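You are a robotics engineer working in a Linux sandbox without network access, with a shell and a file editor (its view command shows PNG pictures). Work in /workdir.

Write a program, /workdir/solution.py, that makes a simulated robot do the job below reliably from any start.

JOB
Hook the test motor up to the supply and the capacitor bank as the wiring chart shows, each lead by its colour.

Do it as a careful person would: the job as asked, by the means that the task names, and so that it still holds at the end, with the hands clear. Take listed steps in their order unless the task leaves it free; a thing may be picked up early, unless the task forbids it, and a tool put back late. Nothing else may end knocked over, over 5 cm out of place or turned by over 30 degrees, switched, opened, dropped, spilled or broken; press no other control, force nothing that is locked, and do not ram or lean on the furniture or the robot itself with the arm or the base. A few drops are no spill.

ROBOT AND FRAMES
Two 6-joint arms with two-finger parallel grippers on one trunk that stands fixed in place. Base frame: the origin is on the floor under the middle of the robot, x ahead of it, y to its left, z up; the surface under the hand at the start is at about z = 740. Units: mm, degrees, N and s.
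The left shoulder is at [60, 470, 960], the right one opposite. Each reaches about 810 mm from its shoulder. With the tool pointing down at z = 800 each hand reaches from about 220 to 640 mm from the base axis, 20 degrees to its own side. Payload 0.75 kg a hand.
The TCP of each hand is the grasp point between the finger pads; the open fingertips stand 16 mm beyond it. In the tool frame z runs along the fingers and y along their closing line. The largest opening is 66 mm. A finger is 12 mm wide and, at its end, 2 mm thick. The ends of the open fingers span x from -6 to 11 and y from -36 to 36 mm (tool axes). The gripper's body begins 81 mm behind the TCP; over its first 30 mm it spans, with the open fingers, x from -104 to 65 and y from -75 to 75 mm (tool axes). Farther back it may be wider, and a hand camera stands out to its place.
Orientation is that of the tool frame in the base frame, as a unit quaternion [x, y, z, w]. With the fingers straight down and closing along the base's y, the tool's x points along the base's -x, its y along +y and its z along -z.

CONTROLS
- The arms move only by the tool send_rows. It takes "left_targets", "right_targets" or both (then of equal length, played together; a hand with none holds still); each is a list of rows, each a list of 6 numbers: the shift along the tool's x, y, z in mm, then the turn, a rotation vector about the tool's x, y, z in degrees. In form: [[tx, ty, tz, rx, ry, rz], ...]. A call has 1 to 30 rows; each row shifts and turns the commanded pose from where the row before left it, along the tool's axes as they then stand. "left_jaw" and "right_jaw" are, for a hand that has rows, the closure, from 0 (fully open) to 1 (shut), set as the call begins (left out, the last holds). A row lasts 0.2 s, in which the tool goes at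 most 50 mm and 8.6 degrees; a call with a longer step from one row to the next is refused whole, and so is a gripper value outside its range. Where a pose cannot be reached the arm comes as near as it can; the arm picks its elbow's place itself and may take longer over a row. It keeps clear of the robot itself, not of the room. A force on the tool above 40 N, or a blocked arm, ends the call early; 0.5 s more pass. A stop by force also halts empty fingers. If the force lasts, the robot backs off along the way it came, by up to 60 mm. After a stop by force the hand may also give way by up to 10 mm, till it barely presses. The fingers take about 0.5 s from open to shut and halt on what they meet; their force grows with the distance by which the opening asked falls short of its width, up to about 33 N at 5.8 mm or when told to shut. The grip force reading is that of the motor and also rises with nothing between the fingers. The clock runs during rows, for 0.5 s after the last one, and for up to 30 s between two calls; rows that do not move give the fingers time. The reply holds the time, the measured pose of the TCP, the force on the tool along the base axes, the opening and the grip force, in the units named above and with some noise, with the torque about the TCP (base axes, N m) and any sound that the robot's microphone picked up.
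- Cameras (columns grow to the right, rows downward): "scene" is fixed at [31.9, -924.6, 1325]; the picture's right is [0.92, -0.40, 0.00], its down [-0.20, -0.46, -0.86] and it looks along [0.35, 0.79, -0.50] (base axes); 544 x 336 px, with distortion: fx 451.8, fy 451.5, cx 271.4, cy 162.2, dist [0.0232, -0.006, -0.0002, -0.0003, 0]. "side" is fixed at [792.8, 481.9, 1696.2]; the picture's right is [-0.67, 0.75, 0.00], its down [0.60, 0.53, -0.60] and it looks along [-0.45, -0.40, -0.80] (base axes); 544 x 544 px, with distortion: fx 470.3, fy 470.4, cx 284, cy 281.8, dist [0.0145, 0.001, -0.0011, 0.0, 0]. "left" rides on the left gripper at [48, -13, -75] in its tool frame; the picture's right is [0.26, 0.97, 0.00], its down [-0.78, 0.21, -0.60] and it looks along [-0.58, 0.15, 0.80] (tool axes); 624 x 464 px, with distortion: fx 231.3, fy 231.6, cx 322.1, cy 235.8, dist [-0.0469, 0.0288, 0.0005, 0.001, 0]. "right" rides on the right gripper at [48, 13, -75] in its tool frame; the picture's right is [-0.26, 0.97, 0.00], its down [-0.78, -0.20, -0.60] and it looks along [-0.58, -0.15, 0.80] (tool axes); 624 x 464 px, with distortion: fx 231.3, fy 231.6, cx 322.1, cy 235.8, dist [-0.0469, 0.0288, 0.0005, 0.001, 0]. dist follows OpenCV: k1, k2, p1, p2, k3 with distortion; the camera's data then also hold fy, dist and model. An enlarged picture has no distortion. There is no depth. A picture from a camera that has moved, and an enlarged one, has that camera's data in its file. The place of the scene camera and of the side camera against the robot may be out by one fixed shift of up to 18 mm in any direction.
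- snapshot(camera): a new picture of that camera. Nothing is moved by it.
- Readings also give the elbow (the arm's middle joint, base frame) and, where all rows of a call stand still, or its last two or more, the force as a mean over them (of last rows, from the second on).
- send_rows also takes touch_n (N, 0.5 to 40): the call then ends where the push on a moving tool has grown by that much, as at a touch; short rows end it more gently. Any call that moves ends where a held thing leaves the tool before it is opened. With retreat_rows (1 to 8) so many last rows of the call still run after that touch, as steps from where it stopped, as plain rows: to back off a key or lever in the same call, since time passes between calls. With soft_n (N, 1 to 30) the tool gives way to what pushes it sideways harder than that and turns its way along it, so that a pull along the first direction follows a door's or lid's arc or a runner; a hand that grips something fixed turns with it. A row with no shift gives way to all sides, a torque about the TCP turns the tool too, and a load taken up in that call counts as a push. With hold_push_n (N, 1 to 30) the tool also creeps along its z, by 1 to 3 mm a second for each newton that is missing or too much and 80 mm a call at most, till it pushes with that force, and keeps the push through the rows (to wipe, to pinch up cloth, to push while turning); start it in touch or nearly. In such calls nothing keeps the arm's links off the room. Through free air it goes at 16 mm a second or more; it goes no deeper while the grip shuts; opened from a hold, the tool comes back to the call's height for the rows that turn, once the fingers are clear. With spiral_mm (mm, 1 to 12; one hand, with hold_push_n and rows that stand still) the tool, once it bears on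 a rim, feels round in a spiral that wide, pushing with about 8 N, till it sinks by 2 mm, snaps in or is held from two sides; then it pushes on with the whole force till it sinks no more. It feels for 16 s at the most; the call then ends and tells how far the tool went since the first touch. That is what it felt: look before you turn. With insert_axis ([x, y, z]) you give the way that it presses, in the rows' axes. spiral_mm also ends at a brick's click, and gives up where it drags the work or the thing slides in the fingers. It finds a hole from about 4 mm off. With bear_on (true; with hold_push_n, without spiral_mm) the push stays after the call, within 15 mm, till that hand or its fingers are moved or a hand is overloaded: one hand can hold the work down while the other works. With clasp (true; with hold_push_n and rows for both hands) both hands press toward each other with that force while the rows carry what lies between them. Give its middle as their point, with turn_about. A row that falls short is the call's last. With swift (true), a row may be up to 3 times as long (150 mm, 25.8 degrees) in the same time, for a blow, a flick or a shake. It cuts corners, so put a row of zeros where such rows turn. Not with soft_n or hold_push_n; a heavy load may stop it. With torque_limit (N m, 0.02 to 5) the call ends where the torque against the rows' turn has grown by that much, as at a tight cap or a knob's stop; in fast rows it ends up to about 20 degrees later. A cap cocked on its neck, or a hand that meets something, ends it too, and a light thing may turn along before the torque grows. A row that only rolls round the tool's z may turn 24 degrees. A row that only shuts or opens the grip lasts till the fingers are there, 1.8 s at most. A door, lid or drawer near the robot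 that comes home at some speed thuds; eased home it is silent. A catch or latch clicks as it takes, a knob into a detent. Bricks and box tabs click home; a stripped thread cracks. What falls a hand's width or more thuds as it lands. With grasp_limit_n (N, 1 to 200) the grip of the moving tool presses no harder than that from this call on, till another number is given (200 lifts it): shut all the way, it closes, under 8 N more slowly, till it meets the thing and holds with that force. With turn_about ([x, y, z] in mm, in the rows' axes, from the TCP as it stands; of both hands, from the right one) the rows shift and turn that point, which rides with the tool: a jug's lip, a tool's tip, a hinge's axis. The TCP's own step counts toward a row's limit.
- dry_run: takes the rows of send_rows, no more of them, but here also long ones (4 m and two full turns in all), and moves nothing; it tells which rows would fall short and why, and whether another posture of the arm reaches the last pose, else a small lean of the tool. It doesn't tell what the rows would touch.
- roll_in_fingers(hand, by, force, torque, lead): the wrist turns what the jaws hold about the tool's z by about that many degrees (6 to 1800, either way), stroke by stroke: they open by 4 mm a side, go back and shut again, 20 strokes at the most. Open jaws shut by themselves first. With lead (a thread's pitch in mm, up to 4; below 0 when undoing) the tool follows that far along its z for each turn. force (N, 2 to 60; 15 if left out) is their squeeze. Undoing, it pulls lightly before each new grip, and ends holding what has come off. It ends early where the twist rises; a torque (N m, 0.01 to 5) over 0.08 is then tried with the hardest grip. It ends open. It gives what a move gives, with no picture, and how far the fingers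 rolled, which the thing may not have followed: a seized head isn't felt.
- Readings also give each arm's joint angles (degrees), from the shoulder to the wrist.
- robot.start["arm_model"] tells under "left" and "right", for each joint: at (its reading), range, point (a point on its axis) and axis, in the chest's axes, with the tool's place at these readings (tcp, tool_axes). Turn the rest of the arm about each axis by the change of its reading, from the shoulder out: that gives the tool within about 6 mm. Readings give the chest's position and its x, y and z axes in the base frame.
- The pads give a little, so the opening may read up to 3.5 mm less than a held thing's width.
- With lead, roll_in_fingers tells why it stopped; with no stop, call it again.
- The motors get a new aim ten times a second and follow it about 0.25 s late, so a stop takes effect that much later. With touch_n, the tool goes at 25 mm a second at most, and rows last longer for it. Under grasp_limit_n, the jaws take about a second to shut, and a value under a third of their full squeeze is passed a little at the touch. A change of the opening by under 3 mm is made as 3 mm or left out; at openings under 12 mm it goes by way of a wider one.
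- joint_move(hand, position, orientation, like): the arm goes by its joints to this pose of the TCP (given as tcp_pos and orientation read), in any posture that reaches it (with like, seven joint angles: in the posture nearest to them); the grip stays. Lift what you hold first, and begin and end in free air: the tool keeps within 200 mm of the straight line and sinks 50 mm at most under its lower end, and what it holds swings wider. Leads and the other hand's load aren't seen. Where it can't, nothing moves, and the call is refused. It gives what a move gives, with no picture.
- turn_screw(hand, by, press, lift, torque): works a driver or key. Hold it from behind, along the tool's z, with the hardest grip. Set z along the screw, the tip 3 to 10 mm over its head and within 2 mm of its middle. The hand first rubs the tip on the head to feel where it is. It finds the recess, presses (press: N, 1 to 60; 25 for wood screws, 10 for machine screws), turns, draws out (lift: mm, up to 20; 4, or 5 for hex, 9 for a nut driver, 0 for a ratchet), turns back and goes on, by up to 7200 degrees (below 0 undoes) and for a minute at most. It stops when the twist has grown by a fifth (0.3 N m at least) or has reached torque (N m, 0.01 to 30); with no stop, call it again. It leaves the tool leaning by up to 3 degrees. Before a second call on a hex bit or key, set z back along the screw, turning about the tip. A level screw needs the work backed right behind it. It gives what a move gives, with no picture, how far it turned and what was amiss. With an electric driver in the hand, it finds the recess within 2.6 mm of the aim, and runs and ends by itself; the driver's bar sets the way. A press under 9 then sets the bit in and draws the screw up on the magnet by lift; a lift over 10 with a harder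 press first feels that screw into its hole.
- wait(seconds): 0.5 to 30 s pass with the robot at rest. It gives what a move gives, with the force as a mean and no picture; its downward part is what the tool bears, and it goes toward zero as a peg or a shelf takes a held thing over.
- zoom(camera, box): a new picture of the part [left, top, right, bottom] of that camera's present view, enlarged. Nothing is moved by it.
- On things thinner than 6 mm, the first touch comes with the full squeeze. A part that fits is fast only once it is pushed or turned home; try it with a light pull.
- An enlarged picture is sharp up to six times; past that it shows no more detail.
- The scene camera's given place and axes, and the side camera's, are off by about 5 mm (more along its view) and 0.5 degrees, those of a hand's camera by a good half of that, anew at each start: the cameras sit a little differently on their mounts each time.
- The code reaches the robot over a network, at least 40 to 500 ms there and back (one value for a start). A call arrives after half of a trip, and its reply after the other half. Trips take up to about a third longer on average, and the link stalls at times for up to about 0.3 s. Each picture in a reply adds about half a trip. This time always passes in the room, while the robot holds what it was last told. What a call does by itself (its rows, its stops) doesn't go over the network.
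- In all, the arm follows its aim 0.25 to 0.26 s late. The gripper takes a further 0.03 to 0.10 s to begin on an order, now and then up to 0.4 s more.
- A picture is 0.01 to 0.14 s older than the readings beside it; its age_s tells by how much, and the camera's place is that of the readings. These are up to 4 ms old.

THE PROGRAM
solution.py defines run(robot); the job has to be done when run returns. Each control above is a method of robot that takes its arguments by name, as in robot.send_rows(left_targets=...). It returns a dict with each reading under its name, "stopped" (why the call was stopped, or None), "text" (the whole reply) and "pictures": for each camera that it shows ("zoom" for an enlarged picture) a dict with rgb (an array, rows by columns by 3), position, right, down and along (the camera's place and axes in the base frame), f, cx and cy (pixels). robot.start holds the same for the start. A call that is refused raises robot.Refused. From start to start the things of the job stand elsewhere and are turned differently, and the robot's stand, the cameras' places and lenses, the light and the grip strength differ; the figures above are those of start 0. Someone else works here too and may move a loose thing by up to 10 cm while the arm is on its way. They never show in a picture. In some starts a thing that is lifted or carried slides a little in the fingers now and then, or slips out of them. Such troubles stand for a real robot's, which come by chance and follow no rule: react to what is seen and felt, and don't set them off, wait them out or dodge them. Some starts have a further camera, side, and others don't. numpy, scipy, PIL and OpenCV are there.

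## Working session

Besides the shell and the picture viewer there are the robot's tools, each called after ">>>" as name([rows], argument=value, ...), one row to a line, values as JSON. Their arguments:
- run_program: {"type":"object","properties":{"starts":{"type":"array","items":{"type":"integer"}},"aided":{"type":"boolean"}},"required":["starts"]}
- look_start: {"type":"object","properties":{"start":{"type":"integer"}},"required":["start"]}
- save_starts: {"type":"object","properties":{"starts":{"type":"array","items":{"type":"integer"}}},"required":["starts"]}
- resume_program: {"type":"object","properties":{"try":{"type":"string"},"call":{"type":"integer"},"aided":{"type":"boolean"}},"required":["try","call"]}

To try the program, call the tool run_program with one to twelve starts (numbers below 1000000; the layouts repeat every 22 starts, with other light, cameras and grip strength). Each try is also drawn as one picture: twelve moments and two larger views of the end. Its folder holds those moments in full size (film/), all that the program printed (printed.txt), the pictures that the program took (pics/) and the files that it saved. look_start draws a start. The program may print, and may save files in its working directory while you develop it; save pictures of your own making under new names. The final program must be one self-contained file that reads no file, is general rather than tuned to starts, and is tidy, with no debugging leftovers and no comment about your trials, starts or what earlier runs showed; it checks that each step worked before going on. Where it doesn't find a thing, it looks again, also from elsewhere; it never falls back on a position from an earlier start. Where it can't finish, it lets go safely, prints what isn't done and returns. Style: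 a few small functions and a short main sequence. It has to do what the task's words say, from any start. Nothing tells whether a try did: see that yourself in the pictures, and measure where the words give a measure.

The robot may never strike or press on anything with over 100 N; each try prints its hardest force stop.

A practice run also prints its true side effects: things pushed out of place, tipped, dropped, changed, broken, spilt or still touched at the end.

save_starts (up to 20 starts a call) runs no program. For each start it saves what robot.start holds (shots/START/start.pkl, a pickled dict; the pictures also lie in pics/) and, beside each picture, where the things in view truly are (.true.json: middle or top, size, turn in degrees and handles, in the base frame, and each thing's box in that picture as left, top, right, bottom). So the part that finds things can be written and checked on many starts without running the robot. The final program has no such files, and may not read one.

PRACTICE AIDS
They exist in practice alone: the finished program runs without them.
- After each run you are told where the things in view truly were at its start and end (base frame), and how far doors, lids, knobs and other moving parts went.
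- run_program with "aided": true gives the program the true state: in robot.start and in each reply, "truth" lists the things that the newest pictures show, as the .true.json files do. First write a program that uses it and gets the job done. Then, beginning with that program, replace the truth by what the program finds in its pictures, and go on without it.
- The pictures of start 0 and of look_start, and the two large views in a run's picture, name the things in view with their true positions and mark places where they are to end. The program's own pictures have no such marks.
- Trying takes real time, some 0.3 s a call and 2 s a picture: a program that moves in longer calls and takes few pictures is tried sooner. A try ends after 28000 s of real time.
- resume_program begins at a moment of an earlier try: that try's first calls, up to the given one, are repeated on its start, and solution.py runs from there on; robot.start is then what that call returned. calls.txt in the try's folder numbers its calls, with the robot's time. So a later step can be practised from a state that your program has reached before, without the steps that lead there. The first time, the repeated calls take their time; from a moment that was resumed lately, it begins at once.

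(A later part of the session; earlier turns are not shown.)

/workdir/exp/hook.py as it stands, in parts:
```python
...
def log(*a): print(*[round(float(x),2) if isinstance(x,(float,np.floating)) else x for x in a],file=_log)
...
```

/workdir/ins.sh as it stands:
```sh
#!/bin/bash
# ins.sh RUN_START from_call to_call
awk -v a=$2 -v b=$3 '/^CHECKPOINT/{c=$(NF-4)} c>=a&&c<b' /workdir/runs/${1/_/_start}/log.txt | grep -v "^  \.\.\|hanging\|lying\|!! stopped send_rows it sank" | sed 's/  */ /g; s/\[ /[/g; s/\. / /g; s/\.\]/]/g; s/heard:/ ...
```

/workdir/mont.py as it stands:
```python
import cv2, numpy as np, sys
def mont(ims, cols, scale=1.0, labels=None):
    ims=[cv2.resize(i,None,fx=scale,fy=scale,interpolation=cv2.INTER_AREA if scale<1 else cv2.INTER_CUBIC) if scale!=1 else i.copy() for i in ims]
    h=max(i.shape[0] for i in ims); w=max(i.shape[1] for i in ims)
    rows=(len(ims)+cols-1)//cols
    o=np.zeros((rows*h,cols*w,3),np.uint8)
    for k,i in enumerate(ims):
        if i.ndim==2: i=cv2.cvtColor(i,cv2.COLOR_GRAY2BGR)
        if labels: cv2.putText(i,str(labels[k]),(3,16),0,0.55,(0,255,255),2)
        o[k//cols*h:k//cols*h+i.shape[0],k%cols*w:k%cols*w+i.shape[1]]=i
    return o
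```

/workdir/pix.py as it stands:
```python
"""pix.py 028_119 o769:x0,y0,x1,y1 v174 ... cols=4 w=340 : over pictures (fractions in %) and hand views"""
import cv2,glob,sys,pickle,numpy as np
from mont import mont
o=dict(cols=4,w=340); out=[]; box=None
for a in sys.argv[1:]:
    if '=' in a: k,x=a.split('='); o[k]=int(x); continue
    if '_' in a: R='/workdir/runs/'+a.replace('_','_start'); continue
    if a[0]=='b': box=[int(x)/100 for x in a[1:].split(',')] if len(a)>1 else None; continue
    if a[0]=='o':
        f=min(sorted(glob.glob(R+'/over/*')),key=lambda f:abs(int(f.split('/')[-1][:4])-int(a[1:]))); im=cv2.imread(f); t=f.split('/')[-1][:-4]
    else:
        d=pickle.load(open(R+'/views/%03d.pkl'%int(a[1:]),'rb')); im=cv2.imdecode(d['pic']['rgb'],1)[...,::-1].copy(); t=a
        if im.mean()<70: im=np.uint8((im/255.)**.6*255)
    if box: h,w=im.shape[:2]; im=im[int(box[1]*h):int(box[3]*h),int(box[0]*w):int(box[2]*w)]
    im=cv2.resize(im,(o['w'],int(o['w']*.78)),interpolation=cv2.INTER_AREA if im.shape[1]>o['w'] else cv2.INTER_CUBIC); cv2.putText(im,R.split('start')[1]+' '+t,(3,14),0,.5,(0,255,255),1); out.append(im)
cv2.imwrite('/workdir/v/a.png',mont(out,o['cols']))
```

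```bash
cd /workdir && cat > t72.py <<'E'
import glob,re,sys,numpy as np
rows=[]
for f in sorted(sum([glob.glob(f'runs/{r}_*/log.txt') for r in sys.argv[1:]],[])):
    held=None; cur=None
    for l in open(f):
        w=l.split(); n=[float(x) for x in re.findall(r'-?\d+\.?\d*',l.replace('float32',''))]
        if w[0]=='CHECKPOINT': cp=w[3]; col=w[1]
        if w[0]=='carry': sock=l.split('[')[0][7:].strip(); yaw=n[-2]; sc=n[-1]
        if w[0]=='held': held=n[1:8]
        if w[0]=='over': cur=dict(run=f[5:-8].replace('start',''),cp=cp,col=col,sock=sock,yaw=yaw,held=held,over=n[:3],press=[],t=n[3]); rows.append(cur)
        if w[0]=='felt': cur['felt']=n[:3]; cur['dt']=n[6]-cur['t']; cur['snap0']='snap' in l
        if w[0]=='press': cur['press'].append(n[:4])
        if w[0]=='unload': cur['ok']=l.rfind('snap')>l.rfind('pop')
F=np.array([r['felt'] for r in rows if r['ok']]); print(len(rows),len(F),'felt ok mean',F.mean(0).round(1),'sd',F.std(0).round(1),'pct',np.percentile(F,[0,2,10,90,98,100],axis=0).round(1).T)
H=np.array([r['held'] for r in rows if r['ok']]); print('held ok',np.percentile(H[:,[0,2,4]],[0,2,10,50,90,98,100],axis=0).round(1).T)
print('n press',np.bincount([len(r['press']) for r in rows if r['ok']]))
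for r in rows:
    if not r['ok']: print(r['run'],r['cp'],r['col'],r['sock'],r['yaw'],'held x,z,t',r['held'][0],r['held'][2],r['held'][4],'over',r['over'],'felt',r['felt'],'dt %.0f'%r['dt'],'press',len(r['press']),r['press'][-1][1:] if r['press'] else '')
E
python3 t72.py 024 028; python3 brief.py 028_117
```

```text
161 152 felt ok mean [-0.5  0.3  8.8] sd [0.9 0.4 1.9] pct [[-3.2 -2.6 -1.6  0.4  1.1  2.2]
 [-0.7 -0.6 -0.1  0.8  1.3  1.4]
 [ 4.7  5.8  6.8 12.2 13.9 14.5]]
held ok [[ -6.7  -4.3  -2.    0.5   2.5   3.2   4.1]
 [ -5.   -4.   -2.8  -1.    1.1   2.7   3.2]
 [-11.3  -5.7  -3.1   0.4   7.   12.6  16.7]]
n press [ 15   8 108  13   3   2   3]
024_59 714 green EARTH 30.0 held x,z,t 2.5 -0.9 -3.5 over [1.1, 1.9, -1.8] felt [-2.3, 0.2, 1.2] dt 18 press 0 
028_111 641 white TEMP -20.0 held x,z,t 1.7 0.6 0.2 over [3.5, 1.1, -1.0] felt [-5.7, 0.8, 5.4] dt 18 press 0 
028_119 112 red 230 V 10.0 held x,z,t 2.6 3.0 6.5 over [1.5, 1.7, -3.3] felt [-8.0, 3.2, 5.0] dt 18 press 0 
028_122 381 black COM 0.0 held x,z,t 0.7 0.7 4.2 over [4.2, -3.0, 0.1] felt [-0.7, 6.0, 0.4] dt 18 press 0 
028_124 273 black COM 0.0 held x,z,t -2.3 -3.1 7.7 over [3.4, -2.4, -1.3] felt [2.7, -0.1, 5.0] dt 17 press 10 [6.0, -0.0, 16.9]
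028_127 235 blue U2 30.0 held x,z,t -3.7 -4.3 -1.6 over [3.3, -2.0, -2.7] felt [3.0, 1.0, 4.5] dt 7 press 0 
028_127 437 black Z1 0.0 held x,z,t 2.0 -0.4 14.5 over [1.9, 1.4, -3.6] felt [-5.4, -5.6, 1.0] dt 19 press 0 
028_127 437 black Z1 0.0 held x,z,t 1.8 -0.9 19.0 over [-0.7, 0.7, -2.0] felt [-8.0, -7.5, 1.0] dt 18 press 0 
028_127 437 black Z1 0.0 held x,z,t 1.2 -1.5 19.4 over [5.1, 2.7, -0.2] felt [-5.4, -4.1, 4.5] dt 18 press 0 
43/v19 red: p2 plan -3 l 35/0/-12 | 70/v28 red: aw0:15/3 SB it found no way there; nothing | 90/v30 red: aw0:15/3 aw90:3/6 hang446 SB it found no way there; nothing | 
121/v36 red: try U1 OK | 142/v40 red: SB it found no way there; nothing | 148/v40 red: try 230 V OK | 178/v44 black: p2 plan 0 r 35/0/0 | 205/v54 black: aw0:3/2 hang458 | 
235/v60 black: try Z1 OK | 257/v64 black: try COM OK | 286/v68 blue: p1 plan -3 l 35/0/-12 | 310/v74 blue: aw0:6/3 hang456 | 342/v80 blue: try U2 OK | 
362/v84 blue: try N OK | 391/v88 white: p0 p2 plan -3 r 35/0/12 | 418/v98 white: SB the hanging plug is not in | 437/v100 white: SB the hanging plug is not in | 
449/v102 white: SB the hanging plug is not in | 461/v104 white: SB the hanging plug is not in | 473/v106 white: p2 plan -3 r 35/-8/0 | 
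502/v114 white: SB the hanging plug is not in | 520/v116 white: SB the hanging plug is not in | 532/v118 white: SB the hanging plug is not in | 
544/v120 white: SB the hanging plug is not in | 556/v122 white: p2 plan -7 r 28/0/-12 | 591/v134 white: SB the hanging plug is not in | 
609/v136 white: SB the hanging plug is not in | 628/v138 yellow: p1 plan 0 r 35/0/0 | 660/v151 yellow: aw0:6/3 hang387 | 689/v157 yellow: try Z2 OK | 
711/v161 yellow: rim0.78 sweep SB the plug does not sit well | 741/v164 yellow: rim0.00 pull !!blocked@bear pull | 760/v165 yellow: aw0:3/41 hang324 | 
791/v171 yellow: rim0.86 sweep try Z2 OK | 829/v177 yellow: SB it found no way there; nothing | 835/v177 yellow: try 20 uF OK | 863/v181 green: p1 plan -4 l 28/0/0 | 
884/v187 green: aw0:2/1 hang457 | 915/v193 green: try PE OK | 937/v197 green: rim0.75 try EARTH OK insp insp insp | 
983/v207 white: p0 p0 p0 p0 p0 p0 p0 p0 p1 plan -16 r 28/0/-12 | 1085/v261 white: !!blocked@move SB stopped in row 21 (right hand): !!force@move | 
1098/v261 white: p1 p0 p0 p0 p1 p0 p0 p0 p0 plan -56 r 15/0/26 | 1200/v314 white: !!force@move SB stopped in row 3 (right hand): !!force@move | 
1215/v314 white: p1 plan 0 r 35/0/0 SB the fingers did not close on | 1247/v321 white: p1 plan -3 r 35/8/0 | 
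1279/v334 white: !!force@move SB stopped in row 3 (right hand): !!force@move FLIP | 1294/v334 white: p1 plan -28 r -35/0/0 | 
1313/v339 white: !!ws  the held thing left the to@move SB stopped in row 15 (right hand): | 1321/v339 white: p1 p0 p0 p0 p0 p0 p1 plan -24 r -35/0/0 | 
1393/v377 white: !!ws  the held thing left the to@move SB stopped in row 4 (right hand): | 1403/v377 white: p1 plan -20 r 35/0/-26 SB the fingers did not close on | 
1439/v388 white: p1 p0 p0 plan -26 r -20/0/-12 SB the fingers did not close on | 1476/v398 white: p2 plan -1 l 35/0/0 SB the plug is not where it | 
1497/v406 white: p0 p0 p0 p0 p0 p0 p0 p0 p0 p0 p0 p0 p0 p0 SB no plug is in sight and insp insp insp | 
1657/v499 white: p0 p0 p0 p0 p0 p0 p0 p0 p0 p0 p0 p0 p0 p0 SB no plug is in sight and | 
1788/v576 white: p0 p0 p0 p0 p0 p0 p0 p0 p0 p0 p0 p0 p0 p0 SB no plug is in sight and | 
1921/v654 white: p0 p0 p0 p0 p0 p0 p0 p0 p0 p0 p0 p0 p0 p0 SB no plug is in sight and | 
2053/v730 white: p0 p0 p0 p0 p0 p0 p0 p0 p0 p0 p0 p0 p0 p0 SB no plug is in sight and | 
2174/v798 white: p0 p0 p0 p0 p0 p0 p1 p0 p0 p0 p0 p0 p0 p0 SB no plug is in sight and | 
2314/v882 white: p0 p0 p0 p0 p0 p0 p0 p0 p0 p0 p0 p0 p0 p0 SB no plug is in sight and | 
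2453/v965 white: p1 p0 p0 p0 p0 p0 p0 p0 plan -55 r -35/0/-26 SB the plug is not where it | 
2537/v1010 white: p0 p0 p0 p0 p0 p0 p0 p0 p0 p0 p0 p0 p0 p0 SB no plug is in sight and | 2675/v1093 white: p0 p0 p1 p0 p0 plan -33 r -35/0/12 SB the plug is not where it | 
2711/v1107 white: p0 p0 p0 p0 p0 p1 plan -10 l 35/-8/0 SB the plug is not where it | 2756/v1128 yellow: rim0.00 pull | 
2773/v1129 yellow: !!force@move SB stopped in row 9 (right hand): !!force@move | 2785/v1129 yellow: p1 plan -23 r 0/0/12 | 
2805/v1135 yellow: FLIP aw0:3/16 SB the fingers did not close on | 2837/v1139 yellow: aw0:7/9 SB the fingers did not close on | 2859/v1143 yellow: aw0:7/10 hang403 | 
2883/v1148 yellow: aw0:3/6 hang367 SB the plug has slipped, the fingers | 2917/v1153 yellow: p2 plan -4 l 28/0/0 | 2953/v1166 yellow: aw0:7/7 hang369 | 
2985/v1172 yellow: try Z2 OK | 3009/v1176 yellow: try 20 uF OK insp insp insp | 
```

```bash
cd /workdir && cat >> t72.py <<'E'
print('shallow/slow ok:',[(r['felt'],round(r['dt']),len(r['press'])) for r in rows if r['ok'] and (r['felt'][2]<6.3 or r['dt']>14)])
O=np.array([r['over']+[r['ok'],r['dt']] for r in rows])
for k,nm,ed in ((0,'x',[-9,0,1,2,3,4,9]),(1,'y',[-9,-2,-1,0,1,2,9]),(2,'z',[-9,-4,-3,-2,-1,9])):
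    print(nm,[(a,int(m.sum()),int((1-O[m,3]).sum()),round(O[m,4].mean(),1)) for a,b in zip(ed,ed[1:]) for m in [(O[:,k]>=a)&(O[:,k]<b)] if m.any()])
E
python3 t72.py 024 028 | tail -4; ./ins.sh 028_124 273 320 | cut -c1-170 | head -40
```

```text
shallow/slow ok: [([-1.1, 1.1, 9.4], 18, 2), ([-1.1, 0.3, 9.3], 18, 2), ([1.1, 0.8, 6.2], 6, 2), ([-3.2, 0.4, 4.7], 18, 5), ([-0.0, 0.5, 13.4], 15, 0), ([-1.1, -0.0, 14.2], 16, 0), ([-0.6, 0.7, 8.9], 18, 1), ([0.4, -0.0, 5.7], 6, 3), ([-1.7, -0.6, 12.4], 15, 0), ([-0.1, 0.1, 8.4], 18, 1), ([-1.2, 0.0, 9.2], 19, 2), ([-0.5, 0.3, 9.7], 18, 3), ([0.4, 0.1, 9.1], 15, 2), ([1.4, 0.6, 4.8], 18, 4), ([-0.9, -0.1, 9.7], 18, 2), ([0.2, 0.2, 12.5], 16, 2), ([-0.8, -0.1, 13.9], 15, 0), ([-0.4, 0.5, 11.3], 18, 1), ([-1.3, 0.2, 9.3], 18, 2), ([0.4, -0.5, 5.8], 12, 5), ([-0.4, 0.3, 10.4], 18, 2), ([-2.4, 0.1, 10.5], 18, 1), ([-2.7, 0.4, 8.1], 18, 6), ([-0.3, 0.1, 13.8], 15, 0), ([-0.4, -0.0, 7.5], 15, 2), ([-1.4, 0.5, 13.1], 19, 0), ([0.4, 0.2, 8.5], 18, 1), ([0.2, -0.1, 11.8], 15, 2), ([-0.3, -0.1, 10.5], 18, 1), ([-1.2, -0.0, 10.6], 18, 1), ([-0.4, 0.2, 9.2], 16, 2), ([0.9, 0.3, 12.2], 14, 0), ([-2.2, 0.4, 8.3], 14, 4), ([-0.9, 1.0, 9.7], 18, 2)]
x [(-9, 6, 1, np.float64(11.9)), (0, 12, 0, np.float64(8.6)), (1, 78, 3, np.float64(9.8)), (2, 45, 0, np.float64(8.7)), (3, 13, 3, np.float64(10.9)), (4, 7, 2, np.float64(12.5))]
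y [(-9, 28, 2, np.float64(10.1)), (-2, 38, 1, np.float64(9.0)), (-1, 11, 0, np.float64(10.8)), (0, 15, 1, np.float64(10.0)), (1, 41, 4, np.float64(10.1)), (2, 28, 1, np.float64(9.1))]
z [(-9, 4, 0, np.float64(13.0)), (-4, 37, 2, np.float64(9.9)), (-3, 72, 1, np.float64(8.9)), (-2, 24, 3, np.float64(10.2)), (-1, 24, 3, np.float64(10.8))]
CHECKPOINT black call 273 clock 552.3 view 75
 carry COM [27.7 15.9 106.1 -45.8 30.2 64.6] [54.7 41.2 101.1 -99.8 44 137.7] 0 0.0
 held 75 [-2.3 -0.3 -3.1 0.5 7.2 1.2] 0.75 11.8
 aim 76 [0.3 0.4 0.3] [0.1 -0.1 0.2] 6 1.0
 held 77 [-2.3 -0.3 -3.1 0.4 7.7 0.2] 0.72 11.8
 aim 78 [0.3 0.2 0.6] [0.1 -0.1 0.3] 7 1.0
 upstream [1.6 -1.6 -0 ]
 over [3.4 -2.4 -1.3] 578.6
 felt [2.7 -0.1 5 ] [3 2 7.7] 595.8 
 press 14 [4.5 -0.5 5.6] [10.8 8.1 8.2] 
 press 20 [4.2 -0.8 6 ] [-0 0.2 19.9] 
 press 25 [4.3 -0.7 6.1] [-0.3 -1.5 25.9] 
 press 29 [4.2 -0.7 6.2] [-0.8 -0.9 29.7] 
 press 32 [4.3 -0.7 6.4] [-3.1 -1.9 33.9] 
 press 33 [6.2 -0.4 11.3] [-1.7 -0 34.3] 
 press 33 [5.6 0.1 11.5] [3.8 4.4 27.7] 
 press 34 [5.5 -0.5 11.5] [2.8 -0.8 32.2] 
 press 34 [6.1 -0.2 16.9] [1.9 7.1 31.7] 
 press 35.5 [6 -0 16.9] [1.2 -2.2 34.4] 
 unload [6.2 -0.1 15.8] [3.2 2.7 -1.9] 
 pull 6 [5.8 0 15.3] [2.4 1.7 -6.8] 11.8 
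 pull 12 [1.8 3.6 2.8] [-0 0 -4.3] 11.8 
 pull 17 [15.7 -16.7 6.9] [3 5.2 -5.3] 11.8 
 pull 21 [12.2 -0.8 -19 ] [0.2 -0.1 -3.8] 11.8 
 held 79 [-5.7 -0.4 -7.5 -0.6 -0.8 -0.4] 0.51 11.8
 aim 80 [0.6 0.5 0.4] [0.1 -0.1 0.2] 6 1.0
 held 81 [-2.6 -0.1 -0.7 -0.7 6.8 0.2] 0.54 11.8
 aim 82 [0.6 0.2 0.3] [0.1 -0.1 0.2] 6 1.0
 setback the plug does not show between the fingers
```

```bash
cd /workdir && cat >> t72.py <<'E'
P=np.array([p[1:] for r in rows if r['ok'] for p in r['press'][:-1]]); print('press ok',np.percentile(P,[0,1,50,99,100],axis=0).T.round(1))
res=[]
for f in sorted(sum([glob.glob(f'runs/{r}_*/log.txt') for r in sys.argv[1:]],[])):
    for l in open(f):
        if l.split()[0]=='upstream': res.append([float(x) for x in re.findall(r'-?\d+\.?\d*',l)])
U=np.array(res); D=O[:,:2]-U[:,:2]; print('upstream',U.mean(0).round(1),U.std(0).round(1),'resid',D.mean(0).round(1),D.std(0).round(1)); print(np.c_[U[:,:2],D][O[:,3]==0].round(1))
print([(a,int(m.sum()),int((1-O[m,3]).sum())) for a,b in ((-9,0),(0,.5),(.5,1),(1,1.5),(1.5,9)) for m in [(D[:,0]>=a)&(D[:,0]<b)]])
print([(a,int(m.sum()),int((1-O[m,3]).sum())) for a,b in ((-9,.5),(.5,1),(1,1.5),(1.5,2),(2,9)) for m in [(U[:,0]>=a)&(U[:,0]<b)]])
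E
python3 t72.py 024 028 | tail -15; python3 pix.py 028_117 o391 o430 o431 o437 v99 v101 o512 o600 cols=4 w=380; ls runs/028_start117/over | sed -n 20,60p | tr '\n' ' '
```

```text
press ok [[-2.7 -2.7 -0.2  1.7  2.3]
 [-1.1 -0.9  0.3  1.   1.1]
 [ 6.1  6.4  8.7 12.8 13.6]]
upstream [1.4 0.  0. ] [0.6 1.6 0. ] resid [ 0.5 -0. ] [0.7 0.8]
[[ 0.6  1.8  0.5  0.1]
 [ 1.8  1.1  1.7  0. ]
 [ 0.6  1.3  0.9  0.4]
 [ 1.3 -1.7  2.9 -1.3]
 [ 1.6 -1.6  1.8 -0.8]
 [ 2.5 -1.2  0.8 -0.8]
 [ 1.5  1.8  0.4 -0.4]
 [ 0.6  0.7 -1.3  0. ]
 [ 2.   2.5  3.1  0.2]]
[(-9, 31, 1), (0, 49, 1), (0.5, 50, 3), (1, 17, 0), (1.5, 14, 4)]
[(-9, 8, 0), (0.5, 23, 3), (1, 55, 1), (1.5, 57, 3), (2, 18, 2)]
0237_carried.jpg 0255_released.jpg 0259_trailed.jpg 0261_trailed.jpg 0263_trailed.jpg 0265_carried.jpg 0283_released.jpg 0285_black.jpg 0313_rolled.jpg 0315_lifted.jpg 0317_circled.jpg 0337_rolled.jpg 0339_aside.jpg 0344_carried.jpg 0360_released.jpg 0364_trailed.jpg 0366_trailed.jpg 0368_trailed.jpg 0370_carried.jpg 0388_released.jpg 0390_blue.jpg 0421_rolled.jpg 0423_lifted.jpg 0425_circled.jpg 0434_setback.jpg 0446_setback.jpg 0458_setback.jpg 0470_setback.jpg 0504_rolled.jpg 0506_lifted.jpg 0508_circled.jpg 0517_setback.jpg 0529_setback.jpg 0541_setback.jpg 0553_setback.jpg 0593_rolled.jpg 0595_lifted.jpg 0597_circled.jpg 0606_setback.jpg 0618_setback.jpg 0621_white.jpg 
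```

```bash
cd /workdir && python3 pix.py 028_117 o390 b15,10,75,80 o421 o423 o425 b v98 v99 v115 v135 cols=4 w=400
```

```text
(no output)
```

View /workdir/v/a.png

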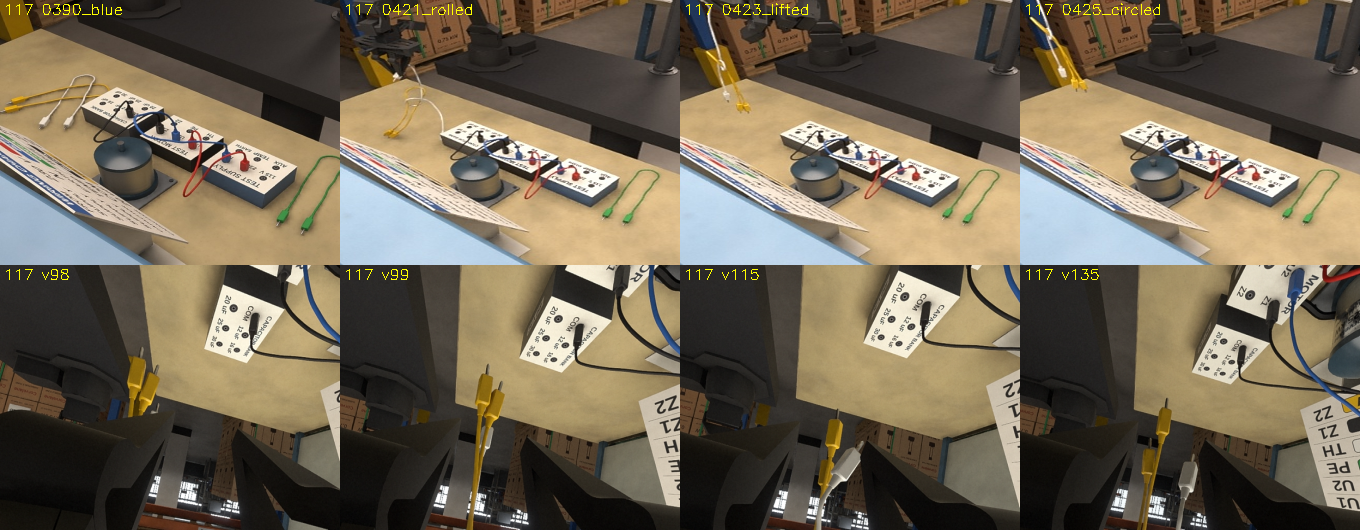

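```bash
cd /workdir && python3 pix.py 028_117 v89 v90 v91 b15,12,40,50 o421 o423 b12,5,37,40 o425 b15,12,40,50 o504 o506 cols=4 w=400
```

```text
(no output)
```

View /workdir/v/a.png

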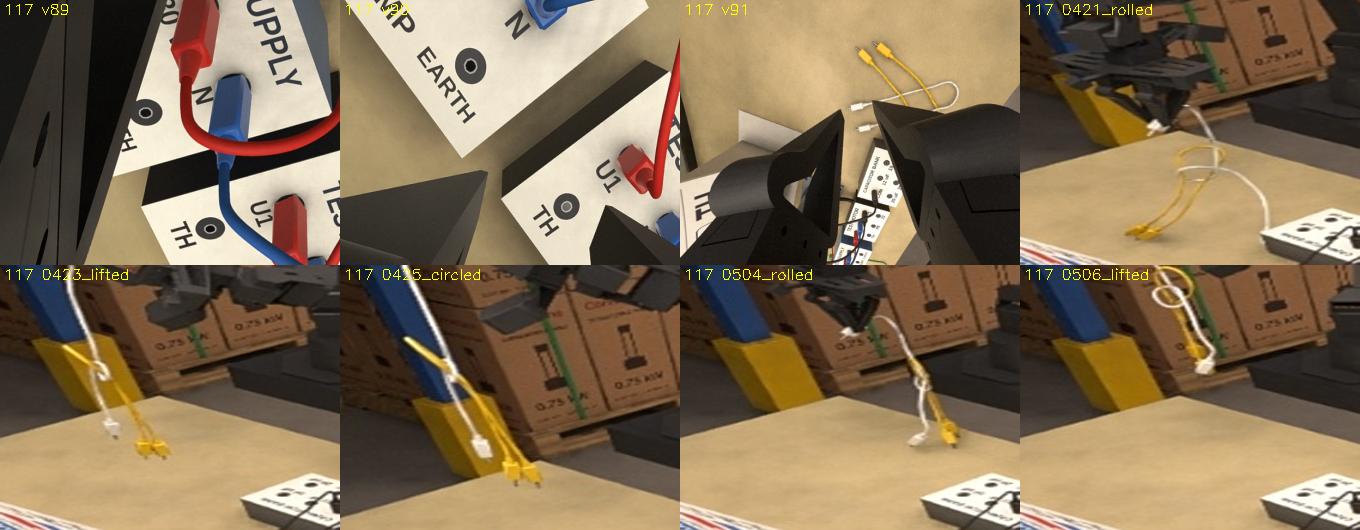

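```bash
cd /workdir && grep -h -B1 " plan " runs/028_start117/log.txt | sed -n 10,11p | cut -c1-220; python3 - <<'E'
import glob,re,numpy as np
t=[]
for f in sorted(glob.glob('runs/02[48]_*/log.txt')):
    seen=set()
    for l in open(f):
        w=l.split()
        if w[0]=='CHECKPOINT': c=w[1]
        if w[0]=='plan' and c not in seen:
            seen.add(c); n=[float(x) for x in re.findall(r'-?\d+\.?\d*',l)]; t.append(round(n[7]+n[9]))
print(sorted(t))
E
```

```text
 plugs [(array([  66., -253.,  -41.]), 30, -1, np.float32(0.0)), (array([  97., -294.,  -41.]), 29, -1, np.float32(0.01))]
 plan -3.43 right (35, 0, 12) [ 12.4  37.  107.9  79.5  18.   91.6]
[-174, -173, -173, -171, -169, -167, -166, -166, -165, -162, -162, -160, -160, -159, -157, -156, -156, -155, -153, -153, -153, -152, -151, -150, -149, -145, -144, -144, -141, -141, -140, -136, -136, -136, -135, -134, -134, -133, -132, -130, -127, -121, -72, 109, 121, 122, 123, 144, 144, 152, 155, 158, 159, 160, 160, 161, 164, 164, 165, 167, 168, 171, 171, 172, 172, 172, 172, 175, 175, 179, 182, 209]
```

```bash
cd /workdir && ls runs/028_start126/over | tail -14 | tr '\n' ' '; grep -A3 "call 693" runs/028_start126/log.txt | cut -c1-200; python3 pix.py 028_126 b15,25,75,80 o693 o696 o698 o700 o702 b v168 v170 v174 cols=4 w=400
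```

```text
0626_rolled.jpg 0628_aside.jpg 0635_rolled.jpg 0637_changed.jpg 0666_rolled.jpg 0668_aside.jpg 0673_carried.jpg 0691_released.jpg 0695_trailed.jpg 0697_trailed.jpg 0699_trailed.jpg 0701_carried.jpg 0753_released.jpg 0755_white.jpg CHECKPOINT white call 693 clock 1271.8 view 167
  carry TEMP [ 46.7   3.9 123.7 -54.6  39.8  83.4] [ 65.9  28.  118.3 -92.6  37.6 135.7] -10 -1.02
  held 167 [-0.8  0.8 -0.  -0.   0.5  0.4] 0.74 11.8
  aim 168 [-0.6 -0.1  0.1] [ 0.5 -0.3  0.2] 6 0.76
```

View /workdir/v/a.png

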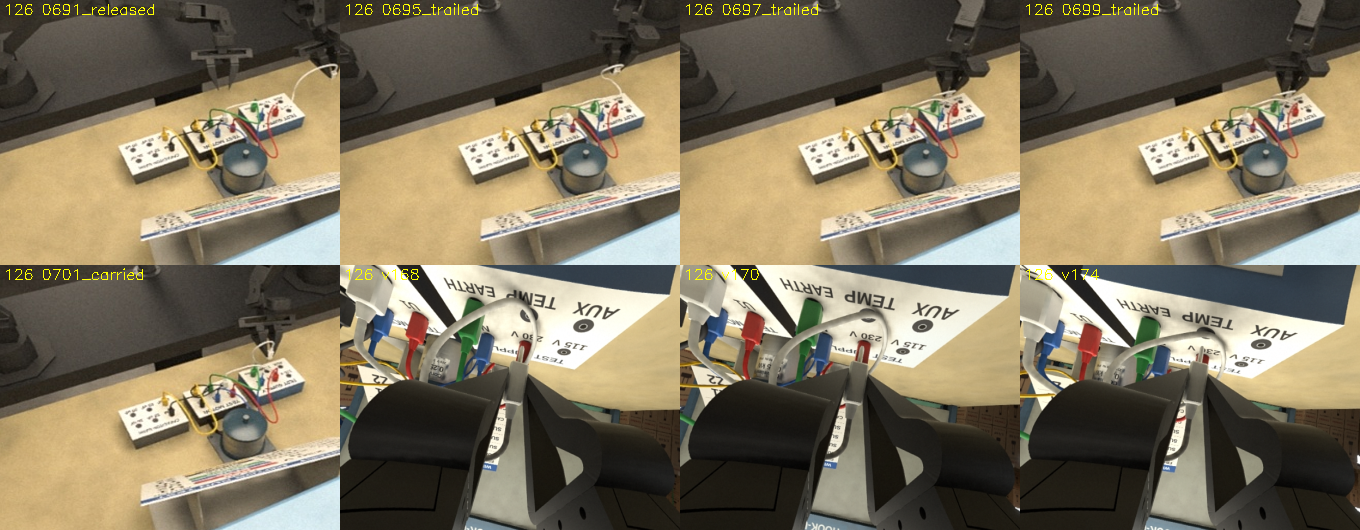

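```bash
cd /workdir && ls runs/028_start119/over | awk -F_ '$1>740 && $1<795' | tr '\n' ' '; python3 pix.py 028_119 b30,25,75,75 o745 o747 o751 o767 b o771 o776 v175 v177 cols=4 w=400
```

```text
0741_released.jpg 0745_trailed.jpg 0747_trailed.jpg 0749_trailed.jpg 0751_carried.jpg 0768_released.jpg 0770_setback.jpg 0773_white.jpg 0776_setback.jpg 0781_setback.jpg 0786_setback.jpg 0791_setback.jpg 
```

View /workdir/v/a.png

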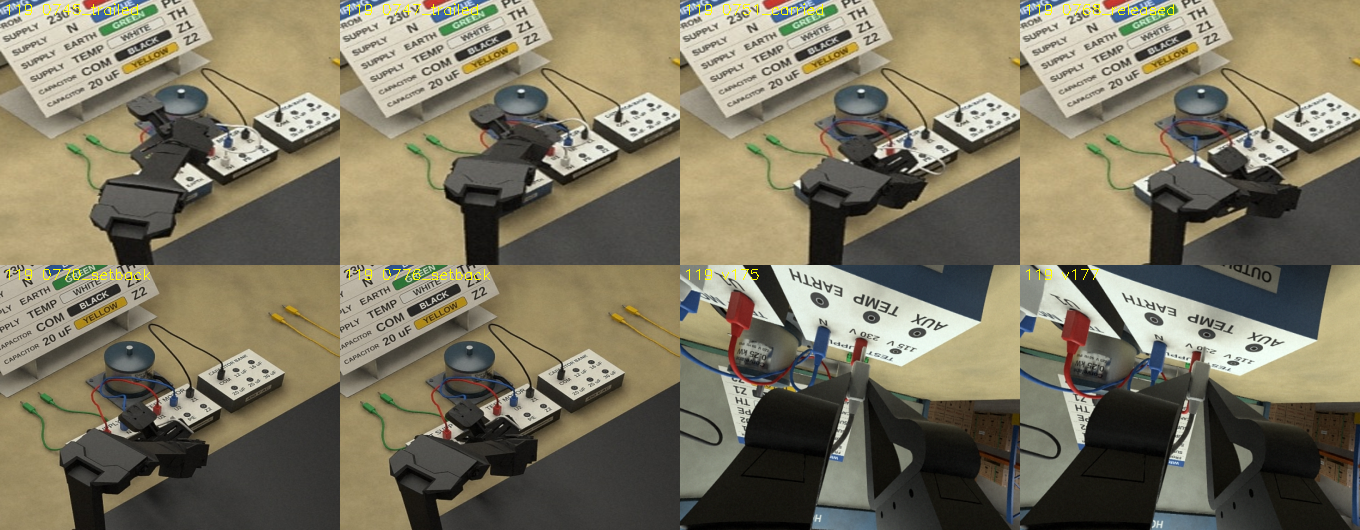

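```bash
cd /workdir && for r in 024_69 024_88 024_59 024_70; do python3 brief.py $r | tr '|' '\n' | grep white | tr '\n' '|'; echo; done; (python3 mock.py 16 455 0 0 & python3 mock.py 9 455 0 25; wait) 2>&1 | cut -c1-400; grep -E "awkward|CHECKPOINT" /tmp/mock9/log.txt | awk '{printf "%s %s %s|", $1,$2,($1=="awkward"?$3:"")}' | sed 's/CHECKPOINT//g'
```

```text
 569/v141 white: p0 p0 p0 p0 p0 p0 p0 p2 plan -20 r 0/0/0 | 655/v189 white: aw0:38/7 aw90:7/7 hang448 FLIP |690/v196 white: aw0:32/3 aw90:3/6 SB the hanging plug is not in | 719/v202 white: aw0:31/3 aw90:16/7 SB the hanging plug is not in |741/v208 white: aw0:31/3 FLIP SB it found no way there; nothing | 755/v210 white: p2 plan -4 l 28/0/0 | 784/v218 white: aw0:4/6 SB the hanging plug is not in |807/v222 white: aw0:5/6 hang439 | 830/v228 white: try TH OK | 852/v232 white: rim0.85 rim0.82 try TEMP OK insp |
 333/v88 white: p0 p2 plan 0 r 35/0/0 SB the plug is not where it | 356/v97 white: p2 plan -3 r 35/-8/0 | 382/v109 white: aw0:3/2 hang457 |412/v115 white: try TH OK | 433/v119 white: try TEMP OK |
 345/v90 white: p0 p1 plan -23 r 0/0/0 | 378/v104 white: aw0:19/7 aw90:7/7 hang450 |414/v111 white: aw0:16/4 aw90:4/7 hang450 | 452/v119 white: try TH OK | 473/v123 white: try TEMP OK |
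 692/v166 white: p0 p2 plan -9 r 35/0/0 | 722/v178 white: aw0:2/1 hang460 | 751/v184 white: try TH OK |772/v188 white: try TEMP OK insp insp insp |
black twist 58; blue twist -108; red twist -98; green twist -88; white twist 67; Not done: the yellow lead is not plugged into 20 uF.
Not done: the yellow lead is not plugged into Z2.
mock done 16 1431 slack roll_over/hand_over 24
red twist -80; blue twist -69; black twist 96; white twist -59; green twist 2; Not done: the yellow lead is not plugged into 20 uF.
Not done: the yellow lead is not plugged into Z2.
mock done 9 1441 room pick/advance -11; room plug_in/advance -3; slack change_places/hand_over 19; slack roll_over/hand_over 16
 red | red |awkward 0 3.52| red | red | blue | blue |awkward 0 3.03| blue | blue | black | black |awkward 0 8.46| black | black | white | white |awkward 0 4.51| white |awkward 0 8.62| white | white | green | green |awkward 0 13.66| green | green | yellow | yellow | yellow | yellow | yellow | yellow | yellow | yellow | yellow | yellow | yellow | yellow | yellow | yellow | yellow | yellow | yellow | yellow | yellow | yellow | yellow | yellow | yellow | yellow | yellow | yellow | yellow | yellow | yellow | yellow |
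```

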